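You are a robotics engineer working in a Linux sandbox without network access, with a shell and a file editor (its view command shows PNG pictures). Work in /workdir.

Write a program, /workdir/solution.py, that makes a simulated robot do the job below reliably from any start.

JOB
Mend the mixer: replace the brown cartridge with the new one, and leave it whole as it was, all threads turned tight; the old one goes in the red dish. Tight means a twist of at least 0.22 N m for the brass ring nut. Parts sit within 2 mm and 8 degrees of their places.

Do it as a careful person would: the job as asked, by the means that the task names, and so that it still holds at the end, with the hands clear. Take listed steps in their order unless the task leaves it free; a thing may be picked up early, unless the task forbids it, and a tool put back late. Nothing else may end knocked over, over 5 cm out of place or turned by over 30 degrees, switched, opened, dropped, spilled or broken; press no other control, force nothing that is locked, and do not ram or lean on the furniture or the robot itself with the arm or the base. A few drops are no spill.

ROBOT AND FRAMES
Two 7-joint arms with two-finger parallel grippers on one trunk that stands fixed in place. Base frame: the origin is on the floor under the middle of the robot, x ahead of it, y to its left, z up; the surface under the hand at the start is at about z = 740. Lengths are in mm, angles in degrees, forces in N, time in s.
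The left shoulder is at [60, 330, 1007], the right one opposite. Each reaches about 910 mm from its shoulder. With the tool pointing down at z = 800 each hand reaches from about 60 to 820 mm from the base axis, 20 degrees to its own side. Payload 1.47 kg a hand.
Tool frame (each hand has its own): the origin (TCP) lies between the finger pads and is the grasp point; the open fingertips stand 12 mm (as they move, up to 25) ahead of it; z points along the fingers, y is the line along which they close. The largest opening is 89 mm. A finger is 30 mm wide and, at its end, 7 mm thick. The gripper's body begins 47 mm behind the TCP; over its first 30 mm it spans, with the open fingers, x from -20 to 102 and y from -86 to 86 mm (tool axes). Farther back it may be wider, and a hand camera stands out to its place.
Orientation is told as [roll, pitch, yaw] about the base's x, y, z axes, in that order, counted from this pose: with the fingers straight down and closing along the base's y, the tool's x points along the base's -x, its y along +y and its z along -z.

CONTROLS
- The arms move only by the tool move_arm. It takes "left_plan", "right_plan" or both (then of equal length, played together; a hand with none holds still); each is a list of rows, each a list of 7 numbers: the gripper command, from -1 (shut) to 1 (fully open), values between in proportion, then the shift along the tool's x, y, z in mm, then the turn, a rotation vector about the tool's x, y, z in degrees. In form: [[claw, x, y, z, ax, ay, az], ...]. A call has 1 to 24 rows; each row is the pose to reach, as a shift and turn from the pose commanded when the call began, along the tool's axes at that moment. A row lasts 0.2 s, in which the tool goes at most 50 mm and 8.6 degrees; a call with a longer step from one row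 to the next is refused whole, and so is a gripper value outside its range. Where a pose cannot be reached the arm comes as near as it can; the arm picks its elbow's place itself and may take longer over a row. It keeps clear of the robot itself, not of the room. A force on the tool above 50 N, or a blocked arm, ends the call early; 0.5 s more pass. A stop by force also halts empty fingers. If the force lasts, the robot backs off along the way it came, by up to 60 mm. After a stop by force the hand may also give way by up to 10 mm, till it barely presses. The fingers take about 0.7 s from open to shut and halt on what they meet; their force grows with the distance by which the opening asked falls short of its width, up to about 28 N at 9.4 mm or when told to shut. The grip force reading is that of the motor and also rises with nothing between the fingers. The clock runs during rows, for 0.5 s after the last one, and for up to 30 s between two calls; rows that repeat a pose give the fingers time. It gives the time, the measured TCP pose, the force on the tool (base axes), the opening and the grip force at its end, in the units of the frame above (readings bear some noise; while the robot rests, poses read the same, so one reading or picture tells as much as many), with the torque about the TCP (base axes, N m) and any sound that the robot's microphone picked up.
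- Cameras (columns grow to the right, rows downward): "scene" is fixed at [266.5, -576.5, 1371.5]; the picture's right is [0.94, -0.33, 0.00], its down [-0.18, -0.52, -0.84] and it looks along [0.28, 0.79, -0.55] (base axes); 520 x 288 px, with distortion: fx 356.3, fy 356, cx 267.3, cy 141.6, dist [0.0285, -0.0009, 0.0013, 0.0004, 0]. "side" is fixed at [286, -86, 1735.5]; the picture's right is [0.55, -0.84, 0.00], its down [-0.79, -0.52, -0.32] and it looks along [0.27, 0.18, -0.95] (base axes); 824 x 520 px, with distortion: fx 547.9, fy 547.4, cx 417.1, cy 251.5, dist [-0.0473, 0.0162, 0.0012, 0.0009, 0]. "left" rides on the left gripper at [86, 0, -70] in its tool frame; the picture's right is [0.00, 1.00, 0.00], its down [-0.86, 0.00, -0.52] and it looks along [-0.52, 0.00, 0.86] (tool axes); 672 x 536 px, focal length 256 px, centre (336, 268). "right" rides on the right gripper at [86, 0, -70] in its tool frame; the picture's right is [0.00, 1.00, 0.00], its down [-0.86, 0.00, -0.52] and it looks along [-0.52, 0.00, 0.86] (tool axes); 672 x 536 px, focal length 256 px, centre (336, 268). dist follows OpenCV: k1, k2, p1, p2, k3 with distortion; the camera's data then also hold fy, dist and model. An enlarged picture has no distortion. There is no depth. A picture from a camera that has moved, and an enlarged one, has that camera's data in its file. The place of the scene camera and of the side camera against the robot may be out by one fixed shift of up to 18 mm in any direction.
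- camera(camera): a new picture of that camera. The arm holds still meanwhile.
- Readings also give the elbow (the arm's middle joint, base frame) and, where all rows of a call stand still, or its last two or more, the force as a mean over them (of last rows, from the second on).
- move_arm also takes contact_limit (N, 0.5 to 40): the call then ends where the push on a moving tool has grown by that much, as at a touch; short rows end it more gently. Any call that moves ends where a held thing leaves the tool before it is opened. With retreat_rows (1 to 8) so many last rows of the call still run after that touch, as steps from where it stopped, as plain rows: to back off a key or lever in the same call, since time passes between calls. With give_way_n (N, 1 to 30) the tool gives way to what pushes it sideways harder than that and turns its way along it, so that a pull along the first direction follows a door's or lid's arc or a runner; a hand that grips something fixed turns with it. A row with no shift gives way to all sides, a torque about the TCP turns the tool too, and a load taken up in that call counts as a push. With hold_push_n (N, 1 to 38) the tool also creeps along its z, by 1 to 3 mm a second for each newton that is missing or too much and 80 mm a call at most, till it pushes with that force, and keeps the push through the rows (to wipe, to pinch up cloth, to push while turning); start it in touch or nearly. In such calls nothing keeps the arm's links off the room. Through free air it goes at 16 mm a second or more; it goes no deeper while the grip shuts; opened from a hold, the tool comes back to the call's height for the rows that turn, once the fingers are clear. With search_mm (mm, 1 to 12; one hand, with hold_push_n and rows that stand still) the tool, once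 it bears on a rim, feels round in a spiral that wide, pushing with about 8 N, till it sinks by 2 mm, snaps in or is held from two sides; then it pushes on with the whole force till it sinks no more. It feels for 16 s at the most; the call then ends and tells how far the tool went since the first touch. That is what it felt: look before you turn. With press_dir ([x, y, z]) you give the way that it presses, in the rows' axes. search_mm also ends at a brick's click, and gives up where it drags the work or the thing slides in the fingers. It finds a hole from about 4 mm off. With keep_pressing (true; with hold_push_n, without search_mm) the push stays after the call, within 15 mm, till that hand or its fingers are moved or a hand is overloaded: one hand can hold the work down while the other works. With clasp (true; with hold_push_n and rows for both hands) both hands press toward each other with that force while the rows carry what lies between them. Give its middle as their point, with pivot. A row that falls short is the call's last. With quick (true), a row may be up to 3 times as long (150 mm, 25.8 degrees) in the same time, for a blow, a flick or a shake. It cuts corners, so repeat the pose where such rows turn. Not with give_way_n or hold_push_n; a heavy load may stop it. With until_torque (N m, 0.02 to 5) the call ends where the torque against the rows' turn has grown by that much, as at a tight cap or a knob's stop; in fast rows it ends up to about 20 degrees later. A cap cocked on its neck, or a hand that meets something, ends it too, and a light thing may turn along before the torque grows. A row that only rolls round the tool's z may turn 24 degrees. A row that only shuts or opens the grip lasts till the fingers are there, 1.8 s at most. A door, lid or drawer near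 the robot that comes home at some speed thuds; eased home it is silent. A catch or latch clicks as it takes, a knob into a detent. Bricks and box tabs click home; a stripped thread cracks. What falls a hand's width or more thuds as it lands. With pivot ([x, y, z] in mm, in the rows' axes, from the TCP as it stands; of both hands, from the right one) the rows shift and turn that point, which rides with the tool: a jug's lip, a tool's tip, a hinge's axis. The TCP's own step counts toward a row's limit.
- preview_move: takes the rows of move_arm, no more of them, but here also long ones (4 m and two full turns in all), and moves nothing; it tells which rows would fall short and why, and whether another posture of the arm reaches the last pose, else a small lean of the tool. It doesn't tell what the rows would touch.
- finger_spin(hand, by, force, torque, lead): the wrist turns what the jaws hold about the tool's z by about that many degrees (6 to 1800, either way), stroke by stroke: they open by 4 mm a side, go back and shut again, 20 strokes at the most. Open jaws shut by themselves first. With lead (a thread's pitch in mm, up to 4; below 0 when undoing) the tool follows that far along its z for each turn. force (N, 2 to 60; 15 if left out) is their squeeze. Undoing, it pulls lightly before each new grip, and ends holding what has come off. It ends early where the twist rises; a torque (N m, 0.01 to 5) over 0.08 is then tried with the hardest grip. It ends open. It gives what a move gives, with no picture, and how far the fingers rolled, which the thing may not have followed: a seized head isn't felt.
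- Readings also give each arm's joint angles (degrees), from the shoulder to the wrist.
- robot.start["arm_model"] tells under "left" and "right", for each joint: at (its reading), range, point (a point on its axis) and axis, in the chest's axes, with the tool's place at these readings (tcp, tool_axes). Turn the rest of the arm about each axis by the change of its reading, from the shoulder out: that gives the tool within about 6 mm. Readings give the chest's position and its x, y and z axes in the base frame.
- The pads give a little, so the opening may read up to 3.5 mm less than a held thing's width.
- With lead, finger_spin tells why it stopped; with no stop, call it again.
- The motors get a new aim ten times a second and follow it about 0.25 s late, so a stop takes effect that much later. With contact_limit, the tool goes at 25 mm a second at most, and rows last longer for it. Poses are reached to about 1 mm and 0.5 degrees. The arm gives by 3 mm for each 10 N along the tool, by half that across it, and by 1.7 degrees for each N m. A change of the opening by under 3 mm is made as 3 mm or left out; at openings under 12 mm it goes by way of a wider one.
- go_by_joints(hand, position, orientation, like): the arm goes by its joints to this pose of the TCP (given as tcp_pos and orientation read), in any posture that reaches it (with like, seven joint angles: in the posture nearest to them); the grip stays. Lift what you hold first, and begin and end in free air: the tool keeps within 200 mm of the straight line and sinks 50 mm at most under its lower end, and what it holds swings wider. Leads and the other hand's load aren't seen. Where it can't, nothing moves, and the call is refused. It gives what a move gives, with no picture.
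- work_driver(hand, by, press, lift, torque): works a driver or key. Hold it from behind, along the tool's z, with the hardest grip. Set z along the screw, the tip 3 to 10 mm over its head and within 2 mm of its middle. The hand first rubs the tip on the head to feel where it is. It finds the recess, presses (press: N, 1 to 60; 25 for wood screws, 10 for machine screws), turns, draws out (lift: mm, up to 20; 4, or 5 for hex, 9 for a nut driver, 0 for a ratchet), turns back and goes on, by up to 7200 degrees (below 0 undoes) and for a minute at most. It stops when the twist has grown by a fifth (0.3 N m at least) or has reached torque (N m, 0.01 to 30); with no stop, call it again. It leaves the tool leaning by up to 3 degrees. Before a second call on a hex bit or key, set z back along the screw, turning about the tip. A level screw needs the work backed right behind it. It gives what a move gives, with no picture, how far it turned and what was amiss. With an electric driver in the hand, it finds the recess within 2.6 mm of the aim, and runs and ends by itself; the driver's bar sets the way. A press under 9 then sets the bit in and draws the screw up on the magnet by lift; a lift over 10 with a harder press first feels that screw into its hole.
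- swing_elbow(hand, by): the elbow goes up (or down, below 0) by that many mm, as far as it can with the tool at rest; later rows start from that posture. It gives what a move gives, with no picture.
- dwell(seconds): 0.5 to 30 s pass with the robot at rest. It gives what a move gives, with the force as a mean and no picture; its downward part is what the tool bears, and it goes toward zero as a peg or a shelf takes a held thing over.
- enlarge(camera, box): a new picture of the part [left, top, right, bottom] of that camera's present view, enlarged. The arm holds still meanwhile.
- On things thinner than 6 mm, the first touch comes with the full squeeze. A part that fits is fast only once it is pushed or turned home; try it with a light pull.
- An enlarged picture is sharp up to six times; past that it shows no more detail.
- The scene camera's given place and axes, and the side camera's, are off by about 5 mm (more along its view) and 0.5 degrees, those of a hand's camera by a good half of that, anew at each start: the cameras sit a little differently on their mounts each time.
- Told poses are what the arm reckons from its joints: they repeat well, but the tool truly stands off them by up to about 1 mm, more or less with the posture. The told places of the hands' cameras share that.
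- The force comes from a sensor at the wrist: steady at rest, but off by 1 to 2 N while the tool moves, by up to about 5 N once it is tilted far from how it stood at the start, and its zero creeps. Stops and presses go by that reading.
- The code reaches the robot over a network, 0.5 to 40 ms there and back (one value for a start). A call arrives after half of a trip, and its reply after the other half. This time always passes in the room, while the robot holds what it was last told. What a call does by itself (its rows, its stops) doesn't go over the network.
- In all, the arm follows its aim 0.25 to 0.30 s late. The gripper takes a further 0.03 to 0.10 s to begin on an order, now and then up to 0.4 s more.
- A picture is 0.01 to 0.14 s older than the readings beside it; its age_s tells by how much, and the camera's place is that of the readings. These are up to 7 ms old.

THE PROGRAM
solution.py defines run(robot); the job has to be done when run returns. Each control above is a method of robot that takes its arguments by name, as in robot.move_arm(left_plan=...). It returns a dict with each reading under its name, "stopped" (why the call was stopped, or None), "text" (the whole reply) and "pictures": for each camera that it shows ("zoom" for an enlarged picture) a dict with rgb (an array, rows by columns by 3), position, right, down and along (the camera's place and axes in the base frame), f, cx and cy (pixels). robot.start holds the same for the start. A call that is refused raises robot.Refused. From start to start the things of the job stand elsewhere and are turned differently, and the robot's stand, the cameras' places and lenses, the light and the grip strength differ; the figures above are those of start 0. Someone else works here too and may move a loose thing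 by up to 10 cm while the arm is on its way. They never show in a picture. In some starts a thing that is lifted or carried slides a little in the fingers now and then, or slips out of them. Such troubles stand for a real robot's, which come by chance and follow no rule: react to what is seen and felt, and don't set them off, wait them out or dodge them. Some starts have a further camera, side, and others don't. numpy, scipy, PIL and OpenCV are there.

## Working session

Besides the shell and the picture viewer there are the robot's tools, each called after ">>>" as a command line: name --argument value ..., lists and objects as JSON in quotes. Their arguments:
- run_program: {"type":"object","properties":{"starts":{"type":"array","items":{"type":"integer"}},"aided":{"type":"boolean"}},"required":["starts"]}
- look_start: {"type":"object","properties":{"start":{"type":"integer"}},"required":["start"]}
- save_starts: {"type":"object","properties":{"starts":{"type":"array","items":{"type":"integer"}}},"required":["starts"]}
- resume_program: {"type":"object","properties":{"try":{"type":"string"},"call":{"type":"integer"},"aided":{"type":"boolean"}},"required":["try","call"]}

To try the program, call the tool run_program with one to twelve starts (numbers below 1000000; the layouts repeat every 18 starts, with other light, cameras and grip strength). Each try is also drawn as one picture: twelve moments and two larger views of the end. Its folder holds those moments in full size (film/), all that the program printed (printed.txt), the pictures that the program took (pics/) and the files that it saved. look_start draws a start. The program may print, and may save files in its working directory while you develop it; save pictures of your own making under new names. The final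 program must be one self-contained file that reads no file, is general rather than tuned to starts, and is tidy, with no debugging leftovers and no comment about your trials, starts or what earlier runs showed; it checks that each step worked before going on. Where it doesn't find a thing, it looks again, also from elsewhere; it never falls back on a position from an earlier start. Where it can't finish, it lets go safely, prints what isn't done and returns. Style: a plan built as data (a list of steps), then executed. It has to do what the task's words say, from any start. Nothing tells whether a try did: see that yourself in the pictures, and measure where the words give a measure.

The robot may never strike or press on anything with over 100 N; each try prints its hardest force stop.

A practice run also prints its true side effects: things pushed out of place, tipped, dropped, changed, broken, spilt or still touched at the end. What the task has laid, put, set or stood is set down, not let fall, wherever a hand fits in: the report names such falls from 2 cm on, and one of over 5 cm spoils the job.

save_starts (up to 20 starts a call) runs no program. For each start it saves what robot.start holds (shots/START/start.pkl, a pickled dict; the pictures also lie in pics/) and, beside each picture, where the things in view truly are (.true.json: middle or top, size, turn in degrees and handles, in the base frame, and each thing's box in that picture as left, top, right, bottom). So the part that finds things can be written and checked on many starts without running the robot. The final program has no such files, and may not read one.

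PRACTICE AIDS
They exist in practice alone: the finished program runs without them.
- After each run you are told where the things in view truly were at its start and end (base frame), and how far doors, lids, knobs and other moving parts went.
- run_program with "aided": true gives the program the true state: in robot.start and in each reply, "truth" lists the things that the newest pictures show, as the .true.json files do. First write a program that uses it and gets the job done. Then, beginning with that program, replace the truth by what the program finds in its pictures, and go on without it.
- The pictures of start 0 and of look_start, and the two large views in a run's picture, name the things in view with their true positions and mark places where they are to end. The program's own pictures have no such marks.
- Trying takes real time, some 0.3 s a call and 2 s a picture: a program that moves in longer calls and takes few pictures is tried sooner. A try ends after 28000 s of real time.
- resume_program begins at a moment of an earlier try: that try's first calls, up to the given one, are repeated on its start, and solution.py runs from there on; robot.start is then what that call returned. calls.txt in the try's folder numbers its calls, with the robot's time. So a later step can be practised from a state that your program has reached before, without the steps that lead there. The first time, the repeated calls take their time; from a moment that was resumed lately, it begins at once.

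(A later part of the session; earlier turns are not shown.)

```bash
cd /workdir && cat src/h_job.py; cat devlog.py; cat mock.py
```

```text
# ---------------------------------------------------------------- the job

TIGHT = 0.34              # N m, with a margin over what the job asks for
SNAP_FORCE = 30.0
PRESS_OPENING = 28.0      # the fingertips then bear on a cover's top, either side of the stem
NUDGES = [(0, 0, 0), (0, 0, 0)] + [(*level(angle, radius)[:2], turn) for radius in (0.6, 1.2)
                                   for angle, turn in zip(range(0, 720, 120), (0, 2.5, -2.5) * 2)]


class Job(Handler):
    """The steps of the job.  Each can be run again after a mishap and then does what is left of it."""

    def seat(self, part):
        """The part's target on the tap; the lever goes the way that the stem is turned."""
        room = self.room
        along = room.parts['new'].pose if part.kind is LEVER_KIND else room.tap
        return [(0, pose(place_of(room.tap) + (0, 0, part.kind.rest), heading(along)))]

    def dish_places(self, _):
        shifts = grid(span(10, 10), span(5, 5), [DISH_FLOOR - BOARD])
        return [(2 * math.hypot(*shift[:2]), self.room.dish @ pose(shift, yaw))
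                for shift in shifts for yaw in range(0, 360, 10)]

    def stand_ready(self, part):
        self.make_ready(part, self.seat)

    def take_off(self, part):
        self.locate(part)
        if self.room.over_tap(part.pose):
            self.put(self.fetch(part, self.parking), self.parking)
            self.locate(part)

    def discard(self, part):
        for _ in range(3):
            self.locate(part)
            if not self.room.over_tap(part.pose):
                self.locate_dish()
                if not self.confirm(self.active, part):
                    continue
                if self.room.in_dish(part):
                    return
            self.put(self.fetch(part, self.dish_places), self.dish_places, self.see_dish)
        raise Trouble(f'the {part.name} is not in the dish')

    def fit(self, part):
        """Put the part on the tap, as far as it goes without force."""
        self.locate(part)
        if not self.room.over_tap(part.pose):
            view = self.inspect_tap()
            if part.kind is LEVER_KIND:
                self.measure_stem(view)
            self.insert(self.fetch(part, self.seat))
        self.inspect_tap()

    def measure_stem(self, view):
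        cartridge = self.room.parts['new']
        score, frame = find_seated(view, STEM, cartridge.pose, 90)
        if score > SURE and abs(wrap(heading(frame) - heading(self.room.tap))) < 6:
            cartridge.pose = frame

    def insert(self, arm):
        part, kind, room = arm.held, arm.held.kind, self.room
        seat = self.seat(part)[0][1]

        def over(height, nudge=(0, 0, 0)):
            return moved(seat, (*nudge[:2], height - kind.rest), (0, 0, nudge[2])) @ inverse(arm.hold)

        def check_fit():
            if not self.best_target(arm, [(0, seat)]):
                raise Trouble(f'the {part.name} has slid too far in the fingers')

        check_fit()
        self.travel(arm, over(kind.clear + 8))
        self.look_in_hand(arm)
        check_fit()
        score, block = find_flat(arm.look(), BLOCK, room.tap, 12, 6)
        if score < 0.35 or apart(block, room.tap) > 4:
            raise Trouble('the tap has been moved')
        arm.heard = ''
        arm.settle(over(kind.clear + 8), 1.2)
        blocked = arm.touch(over(kind.gate), 5, 4)
        for nudge in [] if blocked else NUDGES:
            self.check_hold(arm)
            arm.line(over(kind.gate, nudge))
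            arm.settle(over(kind.gate, nudge), 0.5)
            if self.lower(arm, over(kind.rest), 2.2) < 2.2:
                return self.release(arm, seat)
            arm.touch(raised(arm.aim, over(kind.gate)[2, 3] - arm.aim[2, 3]), kind.pull, 3)
            self.look_in_hand(arm)
        self.check_hold(arm)
        part.pose = arm.tool @ arm.hold
        self.lift(arm, part, RIM + kind.clear + 8 - part.pose[2, 3])
        raise Trouble(f'the {part.name} does not go onto the tap')

    def screw_on(self, nut):
        self.fit(nut)
        arm, start = self.left, self.nut_grasp(nut, 330)
        self.travel(arm, raised(start, self.rise(nut)), nut.kind.width + SPREAD)
        tight = not arm.touch(start, 5, 5) and any(self.tighten(nut) for _ in range(7))
        self.let_go(arm, nut)
        self.inspect_tap()
        if not tight or nut.pose[2, 3] > RIM + nut.kind.seat + 2.5:
            self.take_off(nut)
            raise Trouble(f'the {nut.name} did not run down its thread')

    def tighten(self, nut):
        """One stroke of the wrist, slow once the nut begins to bear; tells whether it is tight."""
        arm = self.left
        idle = self.regrip_nut(nut, 330)
        creeping = 0
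        while (left := arm.posture(arm.aim)[1] - 25) > 2:
            if creeping or arm.twist - idle > 0.14:
                creeping = max(creeping - 1, 0)
                self.turn_nut(nut, -1.5, 1.5)
            elif self.turn_nut(nut, -min(left, 105), 4.5, until_torque=0.12):
                creeping = 12
            if arm.twist - idle > TIGHT:
                return True
        return False

    def snap_on(self, part):
        """Put a cover on and press it home with the fingertips."""
        self.fit(part)
        arm = self.left
        home = RIM + part.kind.seat + part.kind.height + fingertip(PRESS_OPENING)
        arm.grip(PRESS_OPENING)
        above = moved(arm.aim, (*(part.pose - arm.tool)[:2, 3], 0))
        arm.line(above)
        idle = arm.push
        arm.touch(raised(above, home - 4 - above[2, 3]), 3, 2.5)
        for _ in range(12):
            if 'snap' in arm.heard or arm.push - idle > SNAP_FORCE:
                break
            arm.line(raised(arm.aim, -2.5))
        pressed = 'snap' in arm.heard or arm.push - idle > SNAP_FORCE and arm.tool[2, 3] < home + 1.5
        arm.line(above, 10)
        part.pose = raised(part.pose, RIM + part.kind.seat - part.pose[2, 3])
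        self.inspect_tap()
        if not pressed:
            self.take_off(part)
            raise Trouble(f'the {part.name} did not snap home')

    def free_hands(self):
        """Set down whatever a hand still holds."""
        for arm in self.arms:
            if arm.held:
                self.put(arm, self.parking)

    def withdraw(self):
        for arm in self.arms:
            self.travel(arm, arm.rest, MAX_OPENING)

    def carry_out(self, step):
        """Run a step until it works; gives what went wrong last if it never does."""
        for _ in range(step.tries):
            try:
                self.free_hands()
                step.action(self, *(self.room.parts[key] for key in step.parts))
                return None
            except (Trouble, self.robot.Refused) as trouble:
                print(f'{step.words}: {trouble}')
                reason = trouble
        return reason


@dataclass
class Step:
    words: str
    action: callable
    parts: tuple = ()
    tries: int = 6


PLAN = [
    Step('find the tap', Job.find_work, tries=2),
    Step('measure how the camera sits', Job.calibrate, tries=3),
    Step('find the red dish', Job.locate_dish, tries=2),
    Step('stand the new cartridge ready', Job.stand_ready, ('new',)),
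    Step('pull off the lever', Job.take_off, ('lever',)),
    Step('pull off the dome', Job.take_off, ('dome',)),
    Step('unscrew the ring nut', Job.take_off, ('nut',)),
    Step('put the old cartridge in the dish', Job.discard, ('old',)),
    Step('set the new cartridge in', Job.fit, ('new',)),
    Step('screw the ring nut tight', Job.screw_on, ('nut',)),
    Step('snap the dome on', Job.snap_on, ('dome',)),
    Step('snap the lever on', Job.snap_on, ('lever',)),
    Step('see that the old cartridge is in the dish', Job.discard, ('old',)),
]
LAST_STEP = Step('take the hands away', Job.withdraw, tries=3)


def run(robot):
    job = Job(robot)
    for number, step in enumerate(PLAN):
        if job.carry_out(step):
            print('Not done: ' + '; '.join(step.words for step in PLAN[number:]) + '.')
            break
    else:
        print('The mixer is mended and the old cartridge is in the dish.')
    job.carry_out(LAST_STEP)

import pickle as _pickle, time as _time
_T = []
_S = {'depth': 0, 'spy': None}
def _note(text):
    spy = _S['spy']
    _T.append('%4d %6.1f %s%s' % (len(spy.log) - 1, spy.t, '  ' * _S['depth'], text))
def _fmt(x):
    if isinstance(x, np.ndarray) and x.shape == (4, 4):
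        if x[2, 2] < -0.3: return 'T' + str(np.round(x[:3, 3], 1).tolist() + np.round(tool_angles(x), 1).tolist())
        return 'P' + str(np.round(x[:3, 3], 1).tolist() + [round(axis_heading(x) if lies(x) else heading(x), 1), round(tilt(x), 1)])
    if isinstance(x, np.ndarray): return str(np.round(x, 1).tolist()) if x.size < 7 else 'arr'
    if isinstance(x, (float, np.floating)): return '%.2f' % x
    if isinstance(x, Part): return x.name
    if isinstance(x, Arm): return x.side
    if isinstance(x, Step): return x.words
    if isinstance(x, Move): return 'Move(%.0f %s hold %s -> %s)' % (x.cost, x.arm.side, _fmt(inverse(x.hold)), _fmt(x.target))
    if isinstance(x, tuple): return '(' + ', '.join(map(_fmt, x)) + ')'
    if isinstance(x, list): return 'list%d' % len(x)
    if isinstance(x, Shape): return next((k for k, v in globals().items() if v is x), 'shape')
    if isinstance(x, (int, str, bool, np.bool_)) or x is None: return str(x)[:60]
    return ''
def _wrap(fn, name, enter):
    def call(*a, **k):
        head = name + '(' + ', '.join(filter(None, map(_fmt, a))) + ')'
        t0 = _time.process_time()
        if enter: _note(head); _S['depth'] += 1
        try: out = fn(*a, **k)
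        except Exception as e:
            _S['depth'] -= enter; _note('!! %s: %r' % (name, e)); raise
        _S['depth'] -= enter
        dt = _time.process_time() - t0
        extra = ''
        if name == 'look_in_hand': extra = ' hold ' + _fmt(inverse(a[1].hold))
        if name in ('settle', 'touch', 'grip', 'lower', 'turn_nut', 'travel', 'regrip_nut'):
            arm = a[0] if isinstance(a[0], Arm) else a[1] if isinstance(a[1], Arm) else a[0].left
            extra = ' at %s w %.1f F %s tw %.2f %s' % (_fmt(arm.tool), arm.opening, arm.reading[arm.side + '_ft_force'], arm.twist, arm.heard)
        if not enter or out is not None or extra: _note((head if not enter else '= ' + name) + ' -> ' + _fmt(out) + extra + (' cpu %.1f' % dt if dt > 2 and not enter else ''))
        return out
    return call
for _n in 'find_board find_dish find_flat find_part find_on_tap find_in_hand candidates fit_mount'.split():
    globals()[_n] = _wrap(globals()[_n], _n, 0)
for _c, _enter, _names in ((Job, 1, 'carry_out pick put insert unscrew locate inspect_tap lift release'),
                           (Job, 0, 'choose travel look_in_hand lower turn_nut regrip_nut parking turning_places'), (Arm, 0, 'settle touch grip')):
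    for _n in _names.split(): setattr(_c, _n, _wrap(getattr(_c, _n), _n, _enter))
class _Spy:
    def __init__(s, robot):
        s._r = robot; s.start = robot.start; s.Refused = robot.Refused; s.log = [('start', {}, s._strip(robot.start))]; s.t = 0
    def _strip(s, rep):
        o = dict(rep)
        o['pictures'] = {c: {k: v for k, v in p.items() if k != 'rgb'} for c, p in rep.get('pictures', {}).items()}
        return o
    def __getattr__(s, name):
        fn = getattr(s._r, name)
        def call(**kw):
            rep = fn(**kw)
            s.log.append((name, kw, s._strip(rep))); s.t = rep.get('t', s.t)
            if rep.get('heard'): _note('HEARD ' + str(rep['heard']))
            if rep.get('stopped') and 'as much as was asked' not in rep['stopped']: _note('STOP ' + rep['stopped'][:110])
            return rep
        return call
_run = run
def run(robot):
    spy = _S['spy'] = _Spy(robot); _T.clear()
    try:
        _run(spy)
    finally:
        _pickle.dump(spy.log, open('log.pkl', 'wb'))
        open('trace.txt', 'w').write('\n'.join(_T) + '\n')
import os,sys,time
exec(open("lib.py").read())
G=globals()
class Refused(Exception): pass
class Mock:
    Refused=Refused
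    def __init__(s,st,new=None,dish=None):
        s.start=dict(common.start(st));T=common.truth(st);ax=T['chrome dome cover']['centre']
        s.tap=pose((ax[0],ax[1],RIM),180);s.board=s.tap@pose((22,0,BOARD-RIM))
        s.dish=pose((ax[0]-52,ax[1]-212,BOARD),0) if dish is None else dish
        R=Room();s.P={p.name:raised(s.tap,p.kind.seat) for p in R.parts.values()};s.K={p.name:p.kind for p in R.parts.values()}
        t=T['new cartridge'];c=np.array(t['centre'],float)
        if t['tilt']>45:
            a={4:0,8:5,17:-19}[st];s.P['new cartridge']=pose(c-level(a,38),a,90)@pose(yaw=100);s.P['new cartridge'][2,3]=TABLE+17.5
        else: s.P['new cartridge']=truth_frame(t)
        if new is not None: s.P['new cartridge']=new
        s.room=R;R.tap,R.board,R.dish=s.tap,s.board,s.dish
        s.arm={k:Arm(s,k) for k in('left','right')};s.cmd={k:a.tool for k,a in s.arm.items()};s.w={k:89. for k in s.arm};s.held={k:None for k in s.arm}
        s.wr={k:a.wrist for k,a in s.arm.items()};s.t=0;s.turned=0;s.notes=[];s.picks=0;s.push=0
    def rep(s,stopped=None,heard=None):
        r={'stopped':stopped,'t':s.t}
        if heard: r['heard']=heard
        for k in s.arm:
            r[k+'_tcp_pos']=place_of(s.cmd[k]).tolist();r[k+'_orientation']=tool_angles(s.cmd[k])[::-1].tolist();r[k+'_width']=s.w[k]
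            r[k+'_ft_force']=[0,0,0];r[k+'_ft_torque']=[0,0,max(0,-s.turned)*.03*(s.held[k] is not None and 'nut' in s.held[k][0])];r[k+'_joint angles']=[0]*6+[s.wr[k]-176]
        return r
    def move_arm(s,left_plan=None,right_plan=None,contact_limit=None,until_torque=None):
        k='left' if left_plan else 'right';rows=left_plan or right_plan;assert len(rows)<=24
        base=prev=s.cmd[k];s.t+=.5
        for r in rows:
            ch=moved(np.eye(4),r[1:4],r[4:]);g=base@ch;tb=turn_between(prev,g);a=np.linalg.norm(tb)
            if np.linalg.norm(place_of(g)-place_of(prev))>50 or a>(24 if abs(tb@g[:3,2])>a*.999 else 8.6): raise Refused(f'step {place_of(g)-place_of(prev)} {a}')
            s.t+=.2;st,w,b=s.arm[k].posture(g)
            if st>648 or b<30: s.notes.append(f'reach {k} {place_of(g)} {st:.0f} {b:.0f}')
            s.wr[k]+=wrap(w-s.wr[k])
            if not -2<s.wr[k]<358: s.notes.append(f'wrist {k} {s.wr[k]:.0f}')
            want=(r[0]+1)/2*89
            if s.held[k] and want>s.w[k]: s.held[k]=None
            if not s.held[k]:
                s.w[k]=want
                for n,F in s.P.items():
                    K=s.K[n]
                    if want<1 and np.linalg.norm(apply(F,(0,0,32 if lies(F) else K.tips))-apply(g,(0,0,24.5)))<(30 if lies(F) else 9): s.held[k]=(n,inverse(g)@F);s.w[k]=35 if lies(F) and apply(inverse(F)@g,(0,0,24.5))[2]<30 else K.width;s.picks+='nut' not in n;break
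            if s.held[k]:
                n,h=s.held[k];F=g@h;K=s.K[n];on=apart(F,s.tap)<4
                if 'nut' in n and on and F[2,3]<RIM+1.5:
                    s.turned=min(1080,s.turned+wrap(heading(g)-heading(prev)))
                    if s.turned<1080 and g[2,3]>prev[2,3]+2: return s.rep()
                    if until_torque and s.turned<-4: s.cmd[k]=g;s.P[n]=F;return s.rep('torque as much as was asked')
                fl=RIM+K.rest if on else s.room.floor(place_of(F))+17.5*lies(F)
                if contact_limit and F[2,3]<fl and g[2,3]<prev[2,3]:
                    s.cmd[k]=raised(g,fl-F[2,3]);s.P[n]=s.cmd[k]@h;return s.rep('as much as was asked')
                s.P[n]=F
            elif 27<want<29 and g[2,3]<prev[2,3] and not contact_limit: return s.rep(heard='snap')
            s.cmd[k]=prev=g
        return s.rep()
    def camera(s,camera): return {'pictures':{camera:s.start['pictures'][camera]}}
    def enlarge(s,camera,box): return {'pictures':{'zoom':s.start['pictures'][camera]}}
M=None
def near(F,g,d=12,a=20): return np.linalg.norm(place_of(F)-place_of(g))<d
def find_board(v): return .9,M.board
def find_dish(v,b): return .9,M.dish
def find_flat(v,*a): return .9,M.tap
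def find_seated(v,sh,g,*a,**k): return .9,g
def find_on_tap(v,p,tap): return (.9,tap) if p is None else (.9*near(M.P[p.name],p.pose),M.P[p.name])
def find_part(v,p,g): return .9*near(M.P[p.name],g),M.P[p.name]
def find_in_hand(v,k,e): return .9,e
def candidates(v,p,around,reach,floor): return [M.P[p.name]] if np.abs(place_of(M.P[p.name])-place_of(around))[:2].max()<150 else []
View.refine=lambda s,sh,f,*a,**k:f
exec(open('devlog.py').read())
def go(st,**k):
    global M
    M=Mock(st,**k);t0=time.time();os.chdir('/tmp')
    try: run(M)
    finally: os.chdir('/workdir')
    print(st,'t %.0f'%M.t,'cpu %.0f'%(time.time()-t0),'picks',M.picks,M.notes[:3],flush=True)
if __name__=='__main__':
    for st in map(int,sys.argv[1:]): go(st)
```

```bash
cd /workdir && ls runs runs/012_start0 && grep -n "turn_nut\|regrip_nut" runs/012_start0/trace.txt | tail -n 30 | cut -c1-210; echo; grep -n "turn_nut\|regrip_nut" runs/012_start17/trace.txt | tail -n 25 | cut -c1-210
```

```text
runs:
002_start0
003_start0
004_start0
005_start0
006_start0
007_start0
008_start0
009_start0
010_start1
010_start12
010_start13
010_start17
010_start4
010_start5
010_start8
010_start9
011_start0
012_start0
012_start17
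012_start4
012_start8
013_start8

runs/012_start0:
calls.txt
film
film.png
log.pkl
pics
printed.txt
solution.py
trace.txt
132:  72  136.9       turn_nut(ring nut, 280, 14) -> None at T[577.8, 89.0, 885.2, -60.0, -0.2, -0.1] w 38.1 F [-1.3, -0.3, -0.5] tw 0.02 poppop
136:  81  147.3       regrip_nut(ring nut, 30) -> 0.00 at T[577.7, 90.0, 883.7, 0.0, 0.2, -0.4] w 38.1 F [-0.4, -0.1, 0.1] tw 0.00 poppop
137:  82  148.8       turn_nut(ring nut, 20, 5) -> None at T[577.7, 90.1, 883.8, 20.2, 0.2, -0.4] w 38.1 F [-0.5, 0.1, 0.3] tw -0.01 poppop
138:  84  154.2       turn_nut(ring nut, 280, 14) -> None at T[577.7, 89.5, 885.3, -59.8, -0.3, -0.1] w 38.1 F [-1.2, -2.4, -0.3] tw 0.00 poppop
142:  92  163.7       regrip_nut(ring nut, 30) -> 0.01 at T[578.0, 90.1, 884.4, 0.6, 0.2, -0.1] w 38.5 F [-0.2, -0.2, 0.3] tw -0.01 poppop
143:  93  165.2       turn_nut(ring nut, 20, 5) -> None at T[578.0, 90.3, 884.5, 20.4, 0.3, -0.1] w 38.5 F [-0.1, 0.0, 0.2] tw -0.01 poppop
144:  95  170.6       turn_nut(ring nut, 280, 14) -> None at T[577.9, 90.3, 885.5, -59.6, -0.5, -0.3] w 38.5 F [-0.3, -0.5, 0.4] tw 0.01 poppop
288: 191  322.6   regrip_nut(ring nut, 330) -> -0.01 at T[578.2, 89.6, 884.2, -59.3, -0.1, -0.2] w 38.1 F [-0.7, -0.1, 0.0] tw 0.01 
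289: 192  328.0   turn_nut(ring nut, -105, 4.50) -> None at T[577.2, 89.7, 883.8, -164.6, -0.2, -0.1] w 38.1 F [-3.3, -0.9, 1.1] tw 0.02 
290: 193  333.3   turn_nut(ring nut, -105, 4.50) -> None at T[578.0, 90.5, 883.2, 90.7, -0.1, 0.0] w 38.1 F [-3.5, -0.5, 0.3] tw 0.03 
291: 194  338.1   turn_nut(ring nut, -90.41, 4.50) -> None at T[578.5, 90.1, 882.8, 0.3, 0.0, 0.0] w 38.1 F [0.2, -0.5, -0.1] tw 0.04 
295: 200  346.5   regrip_nut(ring nut, 330) -> 0.00 at T[578.0, 89.5, 884.4, -59.9, -0.3, -0.2] w 38.1 F [0.0, -0.3, 0.1] tw 0.00 
296: 201  351.9   turn_nut(ring nut, -105, 4.50) -> None at T[577.6, 89.9, 883.9, -164.8, -0.3, 0.0] w 38.1 F [-3.1, -0.7, 1.0] tw 0.03 
297: 202  357.3   turn_nut(ring nut, -105, 4.50) -> None at T[577.8, 90.5, 883.4, 90.1, -0.1, 0.1] w 38.1 F [-1.5, -1.1, 0.0] tw 0.04 
298: 203  362.0   turn_nut(ring nut, -90.01, 4.50) -> None at T[578.2, 90.0, 883.0, 0.3, -0.1, 0.1] w 38.1 F [0.3, 0.0, 0.0] tw 0.01 
302: 209  370.3   regrip_nut(ring nut, 330) -> -0.01 at T[578.2, 89.5, 884.1, -59.8, 0.2, -0.3] w 38.1 F [0.2, -0.2, 0.2] tw 0.03 
303: 210  375.7   turn_nut(ring nut, -105, 4.50) -> None at T[577.6, 89.8, 883.6, -164.8, -0.2, -0.2] w 38.1 F [-3.2, 0.4, 1.3] tw 0.04 
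304: 211  381.1   turn_nut(ring nut, -105, 4.50) -> None at T[578.0, 90.2, 883.5, 90.4, -0.1, -0.2] w 38.1 F [-0.5, -0.5, -0.1] tw 0.02 
305: 212  385.8   turn_nut(ring nut, -90.21, 4.50) -> None at T[578.5, 90.0, 883.1, 0.3, 0.0, -0.1] w 38.1 F [-0.2, 0.0, 0.1] tw 0.03 
309: 218  394.0   regrip_nut(ring nut, 330) -> 0.00 at T[578.3, 89.5, 884.4, -59.4, -0.1, -0.1] w 38.5 F [0.5, 0.5, -0.1] tw 0.03 
310: 219  399.4   turn_nut(ring nut, -105, 4.50) -> None at T[577.8, 89.7, 883.9, -164.6, 0.1, -0.1] w 38.5 F [-0.4, -0.7, 0.2] tw 0.01 
312: 220  403.7   turn_nut(ring nut, -105, 4.50) -> stopped in row 20 (left hand): the torque grew by the amount at T[578.0, 90.3, 883.5, 117.6, 0.0, -0.1] w 38.5 F [-1.2, 0.4, 0.5] tw -0.10 
313: 221  404.7   turn_nut(ring nut, -1.50, 1.50) -> None at T[578.0, 90.3, 883.5, 116.4, 0.0, 0.0] w 38.5 F [-0.5, -0.8, 0.3] tw 0.02 
314: 222  405.6   turn_nut(ring nut, -1.50, 1.50) -> None at T[578.0, 90.3, 883.5, 115.1, 0.0, 0.0] w 38.5 F [-0.6, -0.1, 0.1] tw 0.12 
315: 223  406.6   turn_nut(ring nut, -1.50, 1.50) -> None at T[578.1, 90.3, 883.4, 113.6, 0.0, -0.1] w 38.5 F [-0.9, 0.6, 1.1] tw 0.21 
316: 224  407.6   turn_nut(ring nut, -1.50, 1.50) -> None at T[578.1, 90.4, 883.4, 112.0, 0.0, 0.0] w 38.5 F [-1.7, 0.3, -0.2] tw 0.08 
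317: 225  408.5   turn_nut(ring nut, -1.50, 1.50) -> None at T[578.1, 90.4, 883.4, 110.6, 0.0, 0.0] w 38.5 F [1.3, -0.8, -0.1] tw 0.31 
318: 226  409.5   turn_nut(ring nut, -1.50, 1.50) -> None at T[578.2, 90.5, 883.4, 109.4, 0.0, -0.1] w 38.1 F [-0.6, 0.2, 0.9] tw 0.32 
319: 227  410.5   turn_nut(ring nut, -1.50, 1.50) -> None at T[578.2, 90.5, 883.4, 107.9, 0.0, 0.0] w 38.1 F [-1.9, -0.3, 0.3] tw 0.26 
320: 228  411.4   turn_nut(ring nut, -1.50, 1.50) -> None at T[578.2, 90.6, 883.4, 106.3, 0.0, -0.1] w 38.5 F [-0.4, 0.1, 0.5] tw 0.43 

392: 264  459.1       regrip_nut(ring nut, 30) -> 0.01 at T[677.7, 139.5, 884.5, -0.5, -0.2, -0.0] w 38.5 F [-1.2, -1.8, 0.8] tw 0.02 poppop
393: 265  460.7       turn_nut(ring nut, 20, 5) -> None at T[677.7, 139.7, 884.6, 19.2, -0.2, 0.0] w 38.5 F [0.0, -0.5, 0.6] tw 0.00 poppop
394: 267  465.9       turn_nut(ring nut, 280, 14) -> None at T[677.7, 138.8, 885.4, -60.5, 0.1, 0.3] w 38.1 F [-0.7, -1.9, 0.5] tw 0.02 poppop
569: 377  643.0   regrip_nut(ring nut, 330) -> 0.01 at T[677.6, 139.0, 884.3, -58.7, -0.2, 0.1] w 38.5 F [0.3, 0.0, 0.5] tw -0.01 
570: 378  648.4   turn_nut(ring nut, -105, 4.50) -> None at T[676.7, 139.3, 883.7, -163.9, -0.2, 0.2] w 38.5 F [-2.8, 0.3, 1.3] tw 0.04 
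571: 379  653.7   turn_nut(ring nut, -105, 4.50) -> None at T[677.1, 139.8, 883.3, 91.4, -0.0, 0.1] w 38.5 F [-1.2, -0.1, 0.6] tw 0.03 
572: 380  658.0   turn_nut(ring nut, -83.11, 4.50) -> None at T[677.7, 139.4, 883.1, 8.2, 0.0, 0.0] w 38.5 F [1.1, 0.1, 0.5] tw 0.03 
576: 387  666.8   regrip_nut(ring nut, 330) -> 0.01 at T[678.1, 138.6, 884.1, -52.4, 0.2, -0.2] w 38.1 F [0.0, 0.5, 3.0] tw 0.00 
577: 388  672.2   turn_nut(ring nut, -105, 4.50) -> None at T[676.7, 139.1, 883.5, -157.4, 0.0, 0.0] w 38.1 F [-3.6, -0.4, 3.4] tw 0.04 
578: 389  677.5   turn_nut(ring nut, -105, 4.50) -> None at T[677.6, 140.3, 883.1, 98.0, -0.2, 0.1] w 38.1 F [-2.0, 2.1, 2.0] tw 0.03 
579: 390  682.4   turn_nut(ring nut, -90.01, 4.50) -> None at T[678.6, 139.3, 882.6, 7.8, 0.0, 0.0] w 38.1 F [1.0, 1.2, 1.0] tw 0.02 
583: 399  693.6   regrip_nut(ring nut, 330) -> 0.01 at T[677.4, 139.7, 884.3, -52.1, 0.2, -0.4] w 38.1 F [0.7, 0.5, 0.8] tw 0.03 
584: 400  699.0   turn_nut(ring nut, -105, 4.50) -> None at T[678.3, 139.6, 883.8, -157.2, 0.1, -0.1] w 38.1 F [3.4, 0.0, 0.6] tw 0.04 
585: 401  704.3   turn_nut(ring nut, -105, 4.50) -> None at T[677.5, 138.4, 883.4, 98.2, -0.2, -0.1] w 38.1 F [-0.7, -1.2, 0.3] tw 0.02 
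586: 402  709.0   turn_nut(ring nut, -90.21, 4.50) -> None at T[676.7, 139.2, 883.0, 7.7, 0.1, 0.0] w 38.1 F [-4.0, -1.1, 1.8] tw 0.04 
590: 408  717.4   regrip_nut(ring nut, 330) -> 0.00 at T[677.9, 139.2, 884.3, -52.3, -0.1, -0.2] w 38.1 F [1.3, 0.0, 0.5] tw 0.00 
591: 409  722.7   turn_nut(ring nut, -105, 4.50) -> None at T[677.5, 139.2, 883.8, -157.3, -0.1, -0.1] w 38.1 F [-1.2, 0.4, 0.3] tw 0.02 
593: 410  727.4   turn_nut(ring nut, -105, 4.50) -> stopped in row 21 (left hand): the torque grew by the amount at T[677.5, 139.3, 883.4, 117.5, -0.2, -0.1] w 38.1 F [1.7, 0.2, 0.5] tw -0.10 
594: 411  728.3   turn_nut(ring nut, -1.50, 1.50) -> None at T[677.5, 139.4, 883.3, 116.5, -0.2, -0.1] w 38.1 F [1.5, 0.4, 0.6] tw 0.15 
595: 412  729.2   turn_nut(ring nut, -1.50, 1.50) -> None at T[677.5, 139.4, 883.3, 115.0, -0.2, -0.1] w 38.1 F [0.7, 0.1, 0.6] tw 0.13 
596: 413  730.2   turn_nut(ring nut, -1.50, 1.50) -> None at T[677.5, 139.4, 883.3, 113.6, -0.2, -0.1] w 38.1 F [-0.7, 0.1, 1.8] tw 0.13 
597: 414  731.1   turn_nut(ring nut, -1.50, 1.50) -> None at T[677.5, 139.4, 883.3, 112.1, -0.1, -0.1] w 38.1 F [0.9, -0.1, 0.4] tw 0.25 
598: 415  732.0   turn_nut(ring nut, -1.50, 1.50) -> None at T[677.5, 139.4, 883.3, 110.7, -0.2, -0.1] w 38.1 F [1.0, 0.2, 0.7] tw 0.28 
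599: 416  732.9   turn_nut(ring nut, -1.50, 1.50) -> None at T[677.5, 139.4, 883.3, 109.5, -0.2, -0.1] w 38.1 F [1.1, 0.0, 0.7] tw 0.34 
600: 417  733.9   turn_nut(ring nut, -1.50, 1.50) -> None at T[677.6, 139.4, 883.3, 108.0, -0.1, -0.1] w 38.5 F [1.2, 0.1, 0.9] tw 0.36 
```

```bash
cd /workdir && grep -n -B12 -A8 "held thing left" runs/012_start17/trace.txt | cut -c1-220 | tail -n 60; cat showlog.py
```

```text
465- 305  530.9     touch(left, T[680.7, 288.4, 815.4, 90.2, 0.0, 0.0], 5, 5) -> False at T[680.9, 288.5, 815.2, 90.2, -0.1, -0.2] w 46.0 F [0.0, 0.1, 0.6] tw 0.02 poppop
466- 306  530.9     find_part(new cartridge, P[680.7, 288.4, 749.0, 120.2, 0.2]) -> (0.78, P[680.4, 288.5, 748.7, 120.5, 0.3])
467- 306  530.9     settle(left, T[680.4, 288.5, 815.1, 90.5, 0.0, 0.0]) -> None at T[680.9, 288.5, 815.2, 90.2, -0.1, -0.2] w 46.0 F [0.0, 0.1, 0.6] tw 0.02 poppop
468- 307  532.5     grip(left, 0) -> None at T[680.9, 288.3, 815.5, 90.1, -0.1, -0.2] w 24.0 F [-0.3, 0.0, 0.8] tw 0.02 poppop
469- 307  532.5     lift(left, new cartridge, 35.00)
470- 308  534.8       touch(left, T[680.7, 288.4, 850.4, 90.2, 0.0, 0.0], 9, 4) -> False at T[680.8, 287.8, 850.1, 90.1, -0.1, -0.3] w 24.0 F [0.3, 0.0, -0.3] tw 0.01 poppop
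471- 309  534.8       find_in_hand(P[680.4, 288.0, 783.3, 120.5, 0.3]) -> (0.74, P[680.2, 288.4, 783.3, 119.5, 1.1])
472- 309  534.8       look_in_hand(left) -> True hold T[0.3, 0.5, 66.8, -29.4, 0.4, -1.3]
473- 309  534.8     = lift -> True
474- 309  534.8   = pick -> True
475- 309  534.8   insert(left)
476- 310  538.2     HEARD thud
477: 310  538.2     STOP stopped in row 9 (left hand): the held thing left the tool; the commanded pose is now the measured one
478- 311  539.1     grip(left, 0) -> None at T[679.1, 230.6, 958.1, 112.8, 0.0, -0.9] w 0.0 F [0.4, 0.0, 0.7] tw 0.01 poppopthud
479- 311  539.1     !! travel: Trouble('the new cartridge slipped out of the fingers')
480- 311  539.1   !! insert: Trouble('the new cartridge slipped out of the fingers')
481- 311  539.1   locate(new cartridge)
482- 312  543.9     travel(left, T[679.0, 231.1, 959.0, 20.9, 0.0, 0.0], 89.00) -> None at T[679.0, 231.2, 958.5, 21.0, 0.1, -0.1] w 88.9 F [0.4, 0.0, 0.6] tw 0.01 poppopthud
483- 313  543.9     candidates(new cartridge, P[679.0, 231.1, 769.0, 179.9, 0.0], 120) -> list2
484- 314  543.9     find_part(new cartridge, P[681.0, 257.1, 749.0, 179.9, 0.0]) -> (0.75, P[682.2, 258.5, 748.9, 135.8, 0.2])
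485- 315  543.9     find_part(new cartridge, P[713.0, 363.1, 749.0, 179.9, 0.0]) -> (0.10, P[715.2, 361.2, 749.0, 18.9, 0.0])
--
705- 497  834.5     lower(left, T[678.0, 139.1, 907.5, 13.5, 0.8, 0.4], 2.20) -> 0.32 at T[677.7, 139.3, 907.8, 13.4, 0.9, 0.3] w 44.4 F [-0.1, 0.6, 1.0] tw 0.02 
706- 497  834.5     release(left, P[677.9, 139.1, 879.0, 177.9, 0.0])
707- 498  835.6       grip(left, 66.80) -> None at T[677.7, 139.3, 907.8, 13.4, 0.9, 0.3] w 66.9 F [0.5, 0.4, 0.7] tw 0.02 
708- 499  836.5   inspect_tap()
709- 500  838.7     travel(left, T[677.9, 139.1, 940.0, 7.8, 0.0, 0.0], 89.00) -> None at T[677.3, 138.8, 940.0, 7.9, -0.2, 0.0] w 88.9 F [0.4, 0.2, 0.9] tw 0.01 
710- 501  838.7     find_flat(BLOCK, P[677.9, 139.1, 857.0, 179.6, 0.0], 12, 6) -> (0.88, P[678.0, 138.4, 857.0, 179.6, 0.0])
711- 502  838.7     find_on_tap(lever, P[678.0, 138.4, 857.0, 179.6, 0.0]) -> (0.75, P[677.5, 139.1, 879.1, 178.5, 0.0])
712- 502  838.7   = inspect_tap -> 
713- 503  840.7   grip(left, 28.00) -> None at T[677.4, 138.9, 940.0, 7.9, -0.2, 0.0] w 27.5 F [0.3, 0.4, 0.6] tw 0.02 
714- 505  843.1   touch(left, T[678.0, 139.3, 925.2, 7.8, 0.0, 0.0], 3, 2.50) -> True at T[677.4, 139.3, 930.8, 7.9, -0.2, 0.0] w 27.5 F [0.3, -0.1, 1.5] tw 0.01 
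715- 512  848.8   HEARD snap
716- 513  849.9   HEARD pop
717: 513  849.9   STOP stopped in row 3 (left hand): the held thing left the tool; the commanded pose is now the measured one
718- 513  849.9   inspect_tap()
719- 514  852.0     HEARD snap
720- 514  852.0     travel(left, T[677.5, 139.1, 940.0, 7.8, 0.0, 0.0], 89.00) -> None at T[677.3, 138.7, 939.5, 7.7, -0.2, 0.1] w 88.4 F [0.8, 0.5, 1.2] tw 0.02 snappopsnap
721- 515  852.0     find_flat(BLOCK, P[677.5, 139.1, 857.0, 179.6, 0.0], 12, 6) -> (0.88, P[678.0, 138.6, 857.0, 179.6, 0.0])
722- 516  852.0     find_on_tap(lever, P[678.0, 138.6, 857.0, 179.6, 0.0]) -> (0.74, P[676.8, 139.3, 878.0, 178.8, 0.0])
723- 516  852.0   = inspect_tap -> 
724- 516  852.0 carry_out(see that the old cartridge is in the dish)
725- 516  852.0   locate(old cartridge)
import pickle,sys,numpy as np
def show(run,a=0,b=10**9,things=()):
    L=pickle.load(open(f'runs/{run}/log.pkl','rb'))
    for i,(n,kw,r) in enumerate(L):
        if not a<=i<=b: continue
        h='right' if 'right_plan' in kw or kw.get('hand')=='right' else 'left'
        if n in('camera','enlarge'):
            print(i,n,kw.get('tag',''),[(t['name'][-9:],t['centre'],t['yaw'],t['tilt']) for t in r.get('truth',[]) if 'centre' in t and any(k in t['name'] for k in things)]);continue
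        if h+'_tcp_pos' not in r: print(i,n);continue
        ex={k:v for k,v in kw.items() if 'plan' not in k}
        pl=kw.get(h+'_plan')
        print(i,h[0],r['t'],len(pl) if pl else n,np.round(pl[-1],1).tolist() if pl and '-v' in sys.argv else '',ex or '',r[h+'_tcp_pos'],r[h+'_orientation'],'F',r[h+'_ft_force'],'Tz',r[h+'_ft_torque'][2],'w',r[h+'_width'],(r['stopped'] or '')[-70:-50] and 'STOP '+r['stopped'].split('): ')[-1][:28],r.get('heard',''))
if __name__=='__main__':
    show(sys.argv[1],int(sys.argv[2]),int(sys.argv[3]),[s for s in sys.argv[4:] if s!='-v'])
```

```bash
cd /workdir && python showlog.py 012_start17 497 518 -v; cat runs/012_start17/printed.txt; python - <<'E'
import pickle
L=pickle.load(open('runs/012_start17/log.pkl','rb'))
for i in (512,513,514): print(L[i][2]['text'][:900]); print()
E
grep -n "HEARD" runs/012_start0/trace.txt runs/012_start17/trace.txt
```

```text
497 l 834.5 10 [-1.0, -0.3, -0.2, 25.0, -0.0, -0.0, 0.0] {'contact_limit': 3} [677.7, 139.3, 907.8] [0.3, 0.9, 13.4] F [-0.1, 0.6, 1.0] Tz 0.02 w 44.4 STOP the force on the tool change 
498 l 835.6 2 [0.5, 0.0, -0.0, -0.0, -0.0, 0.0, -0.0]  [677.7, 139.3, 907.8] [0.3, 0.9, 13.4] F [0.5, 0.4, 0.7] Tz 0.02 w 66.9  
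499 l 836.5 2 [0.5, 0.5, 0.2, -31.5, -0.0, 0.0, -0.0]  [677.6, 139.2, 938.7] [0.3, 0.9, 13.4] F [0.4, 0.3, 0.4] Tz 0.02 w 66.9  
500 l 838.7 8 [1.0, -0.1, -0.2, -0.7, 0.3, -0.9, 5.6]  [677.3, 138.8, 940.0] [0.0, -0.2, 7.9] F [0.4, 0.2, 0.9] Tz 0.01 w 88.9  
501 camera  []
502 enlarge  []
503 l 840.7 2 [-0.4, 0.0, 0.0, 0.0, 0.0, 0.0, -0.0]  [677.4, 138.9, 940.0] [0.0, -0.2, 7.9] F [0.3, 0.4, 0.6] Tz 0.02 w 27.5  
504 l 841.4 1 [-0.4, -0.1, 0.2, 0.0, 0.0, 0.0, -0.0]  [677.4, 138.9, 940.0] [0.0, -0.2, 7.9] F [0.4, 0.3, 0.7] Tz 0.02 w 27.5  
505 l 843.1 6 [-0.4, 0.0, 0.0, 14.8, 0.0, 0.0, -0.0] {'contact_limit': 3} [677.4, 139.3, 930.8] [0.0, -0.2, 7.9] F [0.3, -0.1, 1.5] Tz 0.01 w 27.5 STOP the force on the tool change 
506 l 843.8 1 [-0.4, 0.0, -0.0, 2.5, -0.0, -0.0, -0.0]  [677.6, 139.3, 930.7] [-0.1, -0.3, 7.9] F [-0.8, 0.5, 4.9] Tz 0.01 w 27.5  
507 l 844.5 1 [-0.4, 0.0, -0.0, 2.5, -0.0, -0.0, -0.0]  [677.6, 139.2, 930.6] [-0.1, -0.3, 7.9] F [-1.6, 0.7, 7.5] Tz 0.01 w 27.5  
508 l 845.2 1 [-0.4, 0.0, -0.0, 2.5, -0.0, -0.0, -0.0]  [677.7, 139.2, 930.5] [-0.1, -0.3, 7.9] F [-2.8, 1.3, 9.9] Tz 0.01 w 27.9  
509 l 846.0 1 [-0.4, 0.0, -0.0, 2.5, -0.0, -0.0, -0.0]  [677.7, 139.1, 930.4] [-0.1, -0.3, 7.9] F [-4.8, 1.5, 13.9] Tz 0.01 w 28.4  
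510 l 846.7 1 [-0.4, 0.0, -0.0, 2.5, -0.0, -0.0, -0.0]  [677.7, 138.9, 930.3] [-0.1, -0.4, 7.9] F [-5.8, 1.7, 16.4] Tz 0.01 w 28.4  
511 l 847.4 1 [-0.4, 0.0, -0.0, 2.5, -0.0, -0.0, -0.0]  [677.9, 138.7, 930.1] [-0.1, -0.4, 7.9] F [-7.1, 2.0, 19.1] Tz 0.0 w 28.8  
512 l 848.8 1 [-0.4, 0.0, -0.0, 2.5, -0.0, -0.0, -0.0]  [678.4, 138.5, 928.9] [-0.4, -0.5, 7.7] F [-8.8, 2.0, 22.8] Tz 0.07 w 26.4  snap
513 l 849.9 3 [-0.4, -0.6, -0.1, -26.7, 0.0, 0.2, 0.1]  [677.6, 139.8, 938.2] [0.2, 0.2, 7.7] F [0.3, 0.6, 0.3] Tz 0.01 w 27.5 STOP the held thing left the tool pop
514 l 852.0 8 [1.0, 0.2, -0.7, -1.8, 0.2, -0.2, -0.1]  [677.3, 138.7, 939.5] [0.1, -0.2, 7.7] F [0.8, 0.5, 1.2] Tz 0.02 w 88.4  snap
515 camera  []
516 enlarge  []
517 l 855.0 10 [1.0, 102.7, -186.4, -17.2, 4.8, -6.4, 13.5]  [601.1, -60.2, 956.9] [-4.0, -6.8, -5.3] F [0.4, 0.2, 0.9] Tz 0.01 w 88.4  
518 camera  []
stand the new cartridge ready: the new cartridge cannot be brought into a good position
stand the new cartridge ready: the new cartridge cannot be brought into a good position
set the new cartridge in: the new cartridge slipped out of the fingers
The mixer is mended and the old cartridge is in the dish.
t: 848.8
left_tcp_pos: [678.4, 138.5, 928.9]
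left_orientation: [-0.4, -0.5, 7.7]
left_ft_force: [-8.8, 2.0, 22.8]
left_ft_torque: [0.09, 0.55, 0.07]
left_width: 26.4
left_grip_force: 8.2
left_joint angles: [29.9, 38.9, -19.7, 70.4, 13.1, 72.2, -161.8]
left_elbow: [262.1, 233.9, 1204.0]
right_tcp_pos: [329.2, -329.9, 1096.7]
right_orientation: [0.1, 0.0, -30.1]
right_ft_force: [-1.1, -0.1, -0.3]
right_ft_torque: [0.0, -0.18, -0.01]
right_width: 88.9
right_grip_force: 0.0
right_joint angles: [37.7, -45.3, -22.9, 129.2, -15.9, 93.6, -129.7]
right_elbow: [-64.9, -452.9, 1248.1]
left joints allow a turn about the tool's z of: [20.0, -360.0]
chest position: [-0.7, -0.1, 1007.1]
chest axes: [[1.0, 0.0, 0.0008], [0.0, 1.0, 0.0], [-0.0008, 0.0, 1.0]]
heard: snap

t: 849.9
left_tcp_pos: [677.6, 139.8, 938.2]
left_orientation: [0.2, 0.2, 7.7]
left_ft_force: [0.3, 0.6, 0.3]
left_ft_torque: [-0.09, 0.06, 0.01]
left_width: 27.5
left_grip_force: 0.1
left_joint angles: [29.4, 39.1, -19.4, 68.2, 12.4, 74.9, -161.4]
left_elbow: [263.0, 234.9, 1203.0]
right_tcp_pos: [330.1, -329.9, 1096.6]
right_orientation: [0.1, 0.1, -30.1]
right_ft_force: [-1.2, 0.0, -0.3]
right_ft_torque: [-0.01, -0.2, -0.01]
right_width: 88.9
right_grip_force: 0.0
right_joint angles: [37.7, -45.3, -22.9, 129.2, -15.9, 93.6, -129.7]
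right_elbow: [-64.9, -452.9, 1248.1]
left joints allow a turn about the tool's z of: [20.0, -350.0]
chest position: [0.0, -0.1, 1007.0]
chest axes: [[1.0, 0.0, -0.0001], [0.0, 1.0, 0.0], [0.0001, 0.0, 1.0]]
heard: pop
stopped in row 3 (left hand): the held thing left the tool; the commanded pose is now the measured one

t: 852.0
left_tcp_pos: [677.3, 138.7, 939.5]
left_orientation: [0.1, -0.2, 7.7]
left_ft_force: [0.8, 0.5, 1.2]
left_ft_torque: [-0.09, 0.12, 0.02]
left_width: 88.4
left_grip_force: 0.1
left_joint angles: [29.2, 38.6, -18.7, 68.8, 11.9, 74.3, -161.1]
left_elbow: [261.9, 237.1, 1204.9]
right_tcp_pos: [330.0, -329.9, 1096.6]
right_orientation: [0.1, 0.1, -30.1]
right_ft_force: [-0.9, 0.0, -0.4]
right_ft_torque: [-0.01, -0.16, -0.01]
right_width: 88.9
right_grip_force: 0.0
right_joint angles: [37.7, -45.3, -22.9, 129.2, -15.9, 93.6, -129.7]
right_elbow: [-64.9, -452.9, 1248.1]
left joints allow a turn about the tool's z of: [20.0, -350.0]
chest position: [-0.1, -0.1, 1007.0]
chest axes: [[1.0, 0.0, 0.0], [0.0, 1.0, 0.0], [0.0, 0.0, 1.0]]
heard: snap

runs/012_start0/trace.txt:49:  27   58.6       HEARD pop
runs/012_start0/trace.txt:85:  42   85.4       HEARD pop
runs/012_start0/trace.txt:369: 263  459.3   HEARD snap
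runs/012_start0/trace.txt:417: 302  502.4   HEARD snap
runs/012_start17/trace.txt:299: 192  346.6       HEARD pop
runs/012_start17/trace.txt:333: 208  370.7     HEARD pop
runs/012_start17/trace.txt:476: 310  538.2     HEARD thud
runs/012_start17/trace.txt:659: 464  798.1   HEARD snap
runs/012_start17/trace.txt:715: 512  848.8   HEARD snap
runs/012_start17/trace.txt:716: 513  849.9   HEARD pop
runs/012_start17/trace.txt:719: 514  852.0     HEARD snap
```

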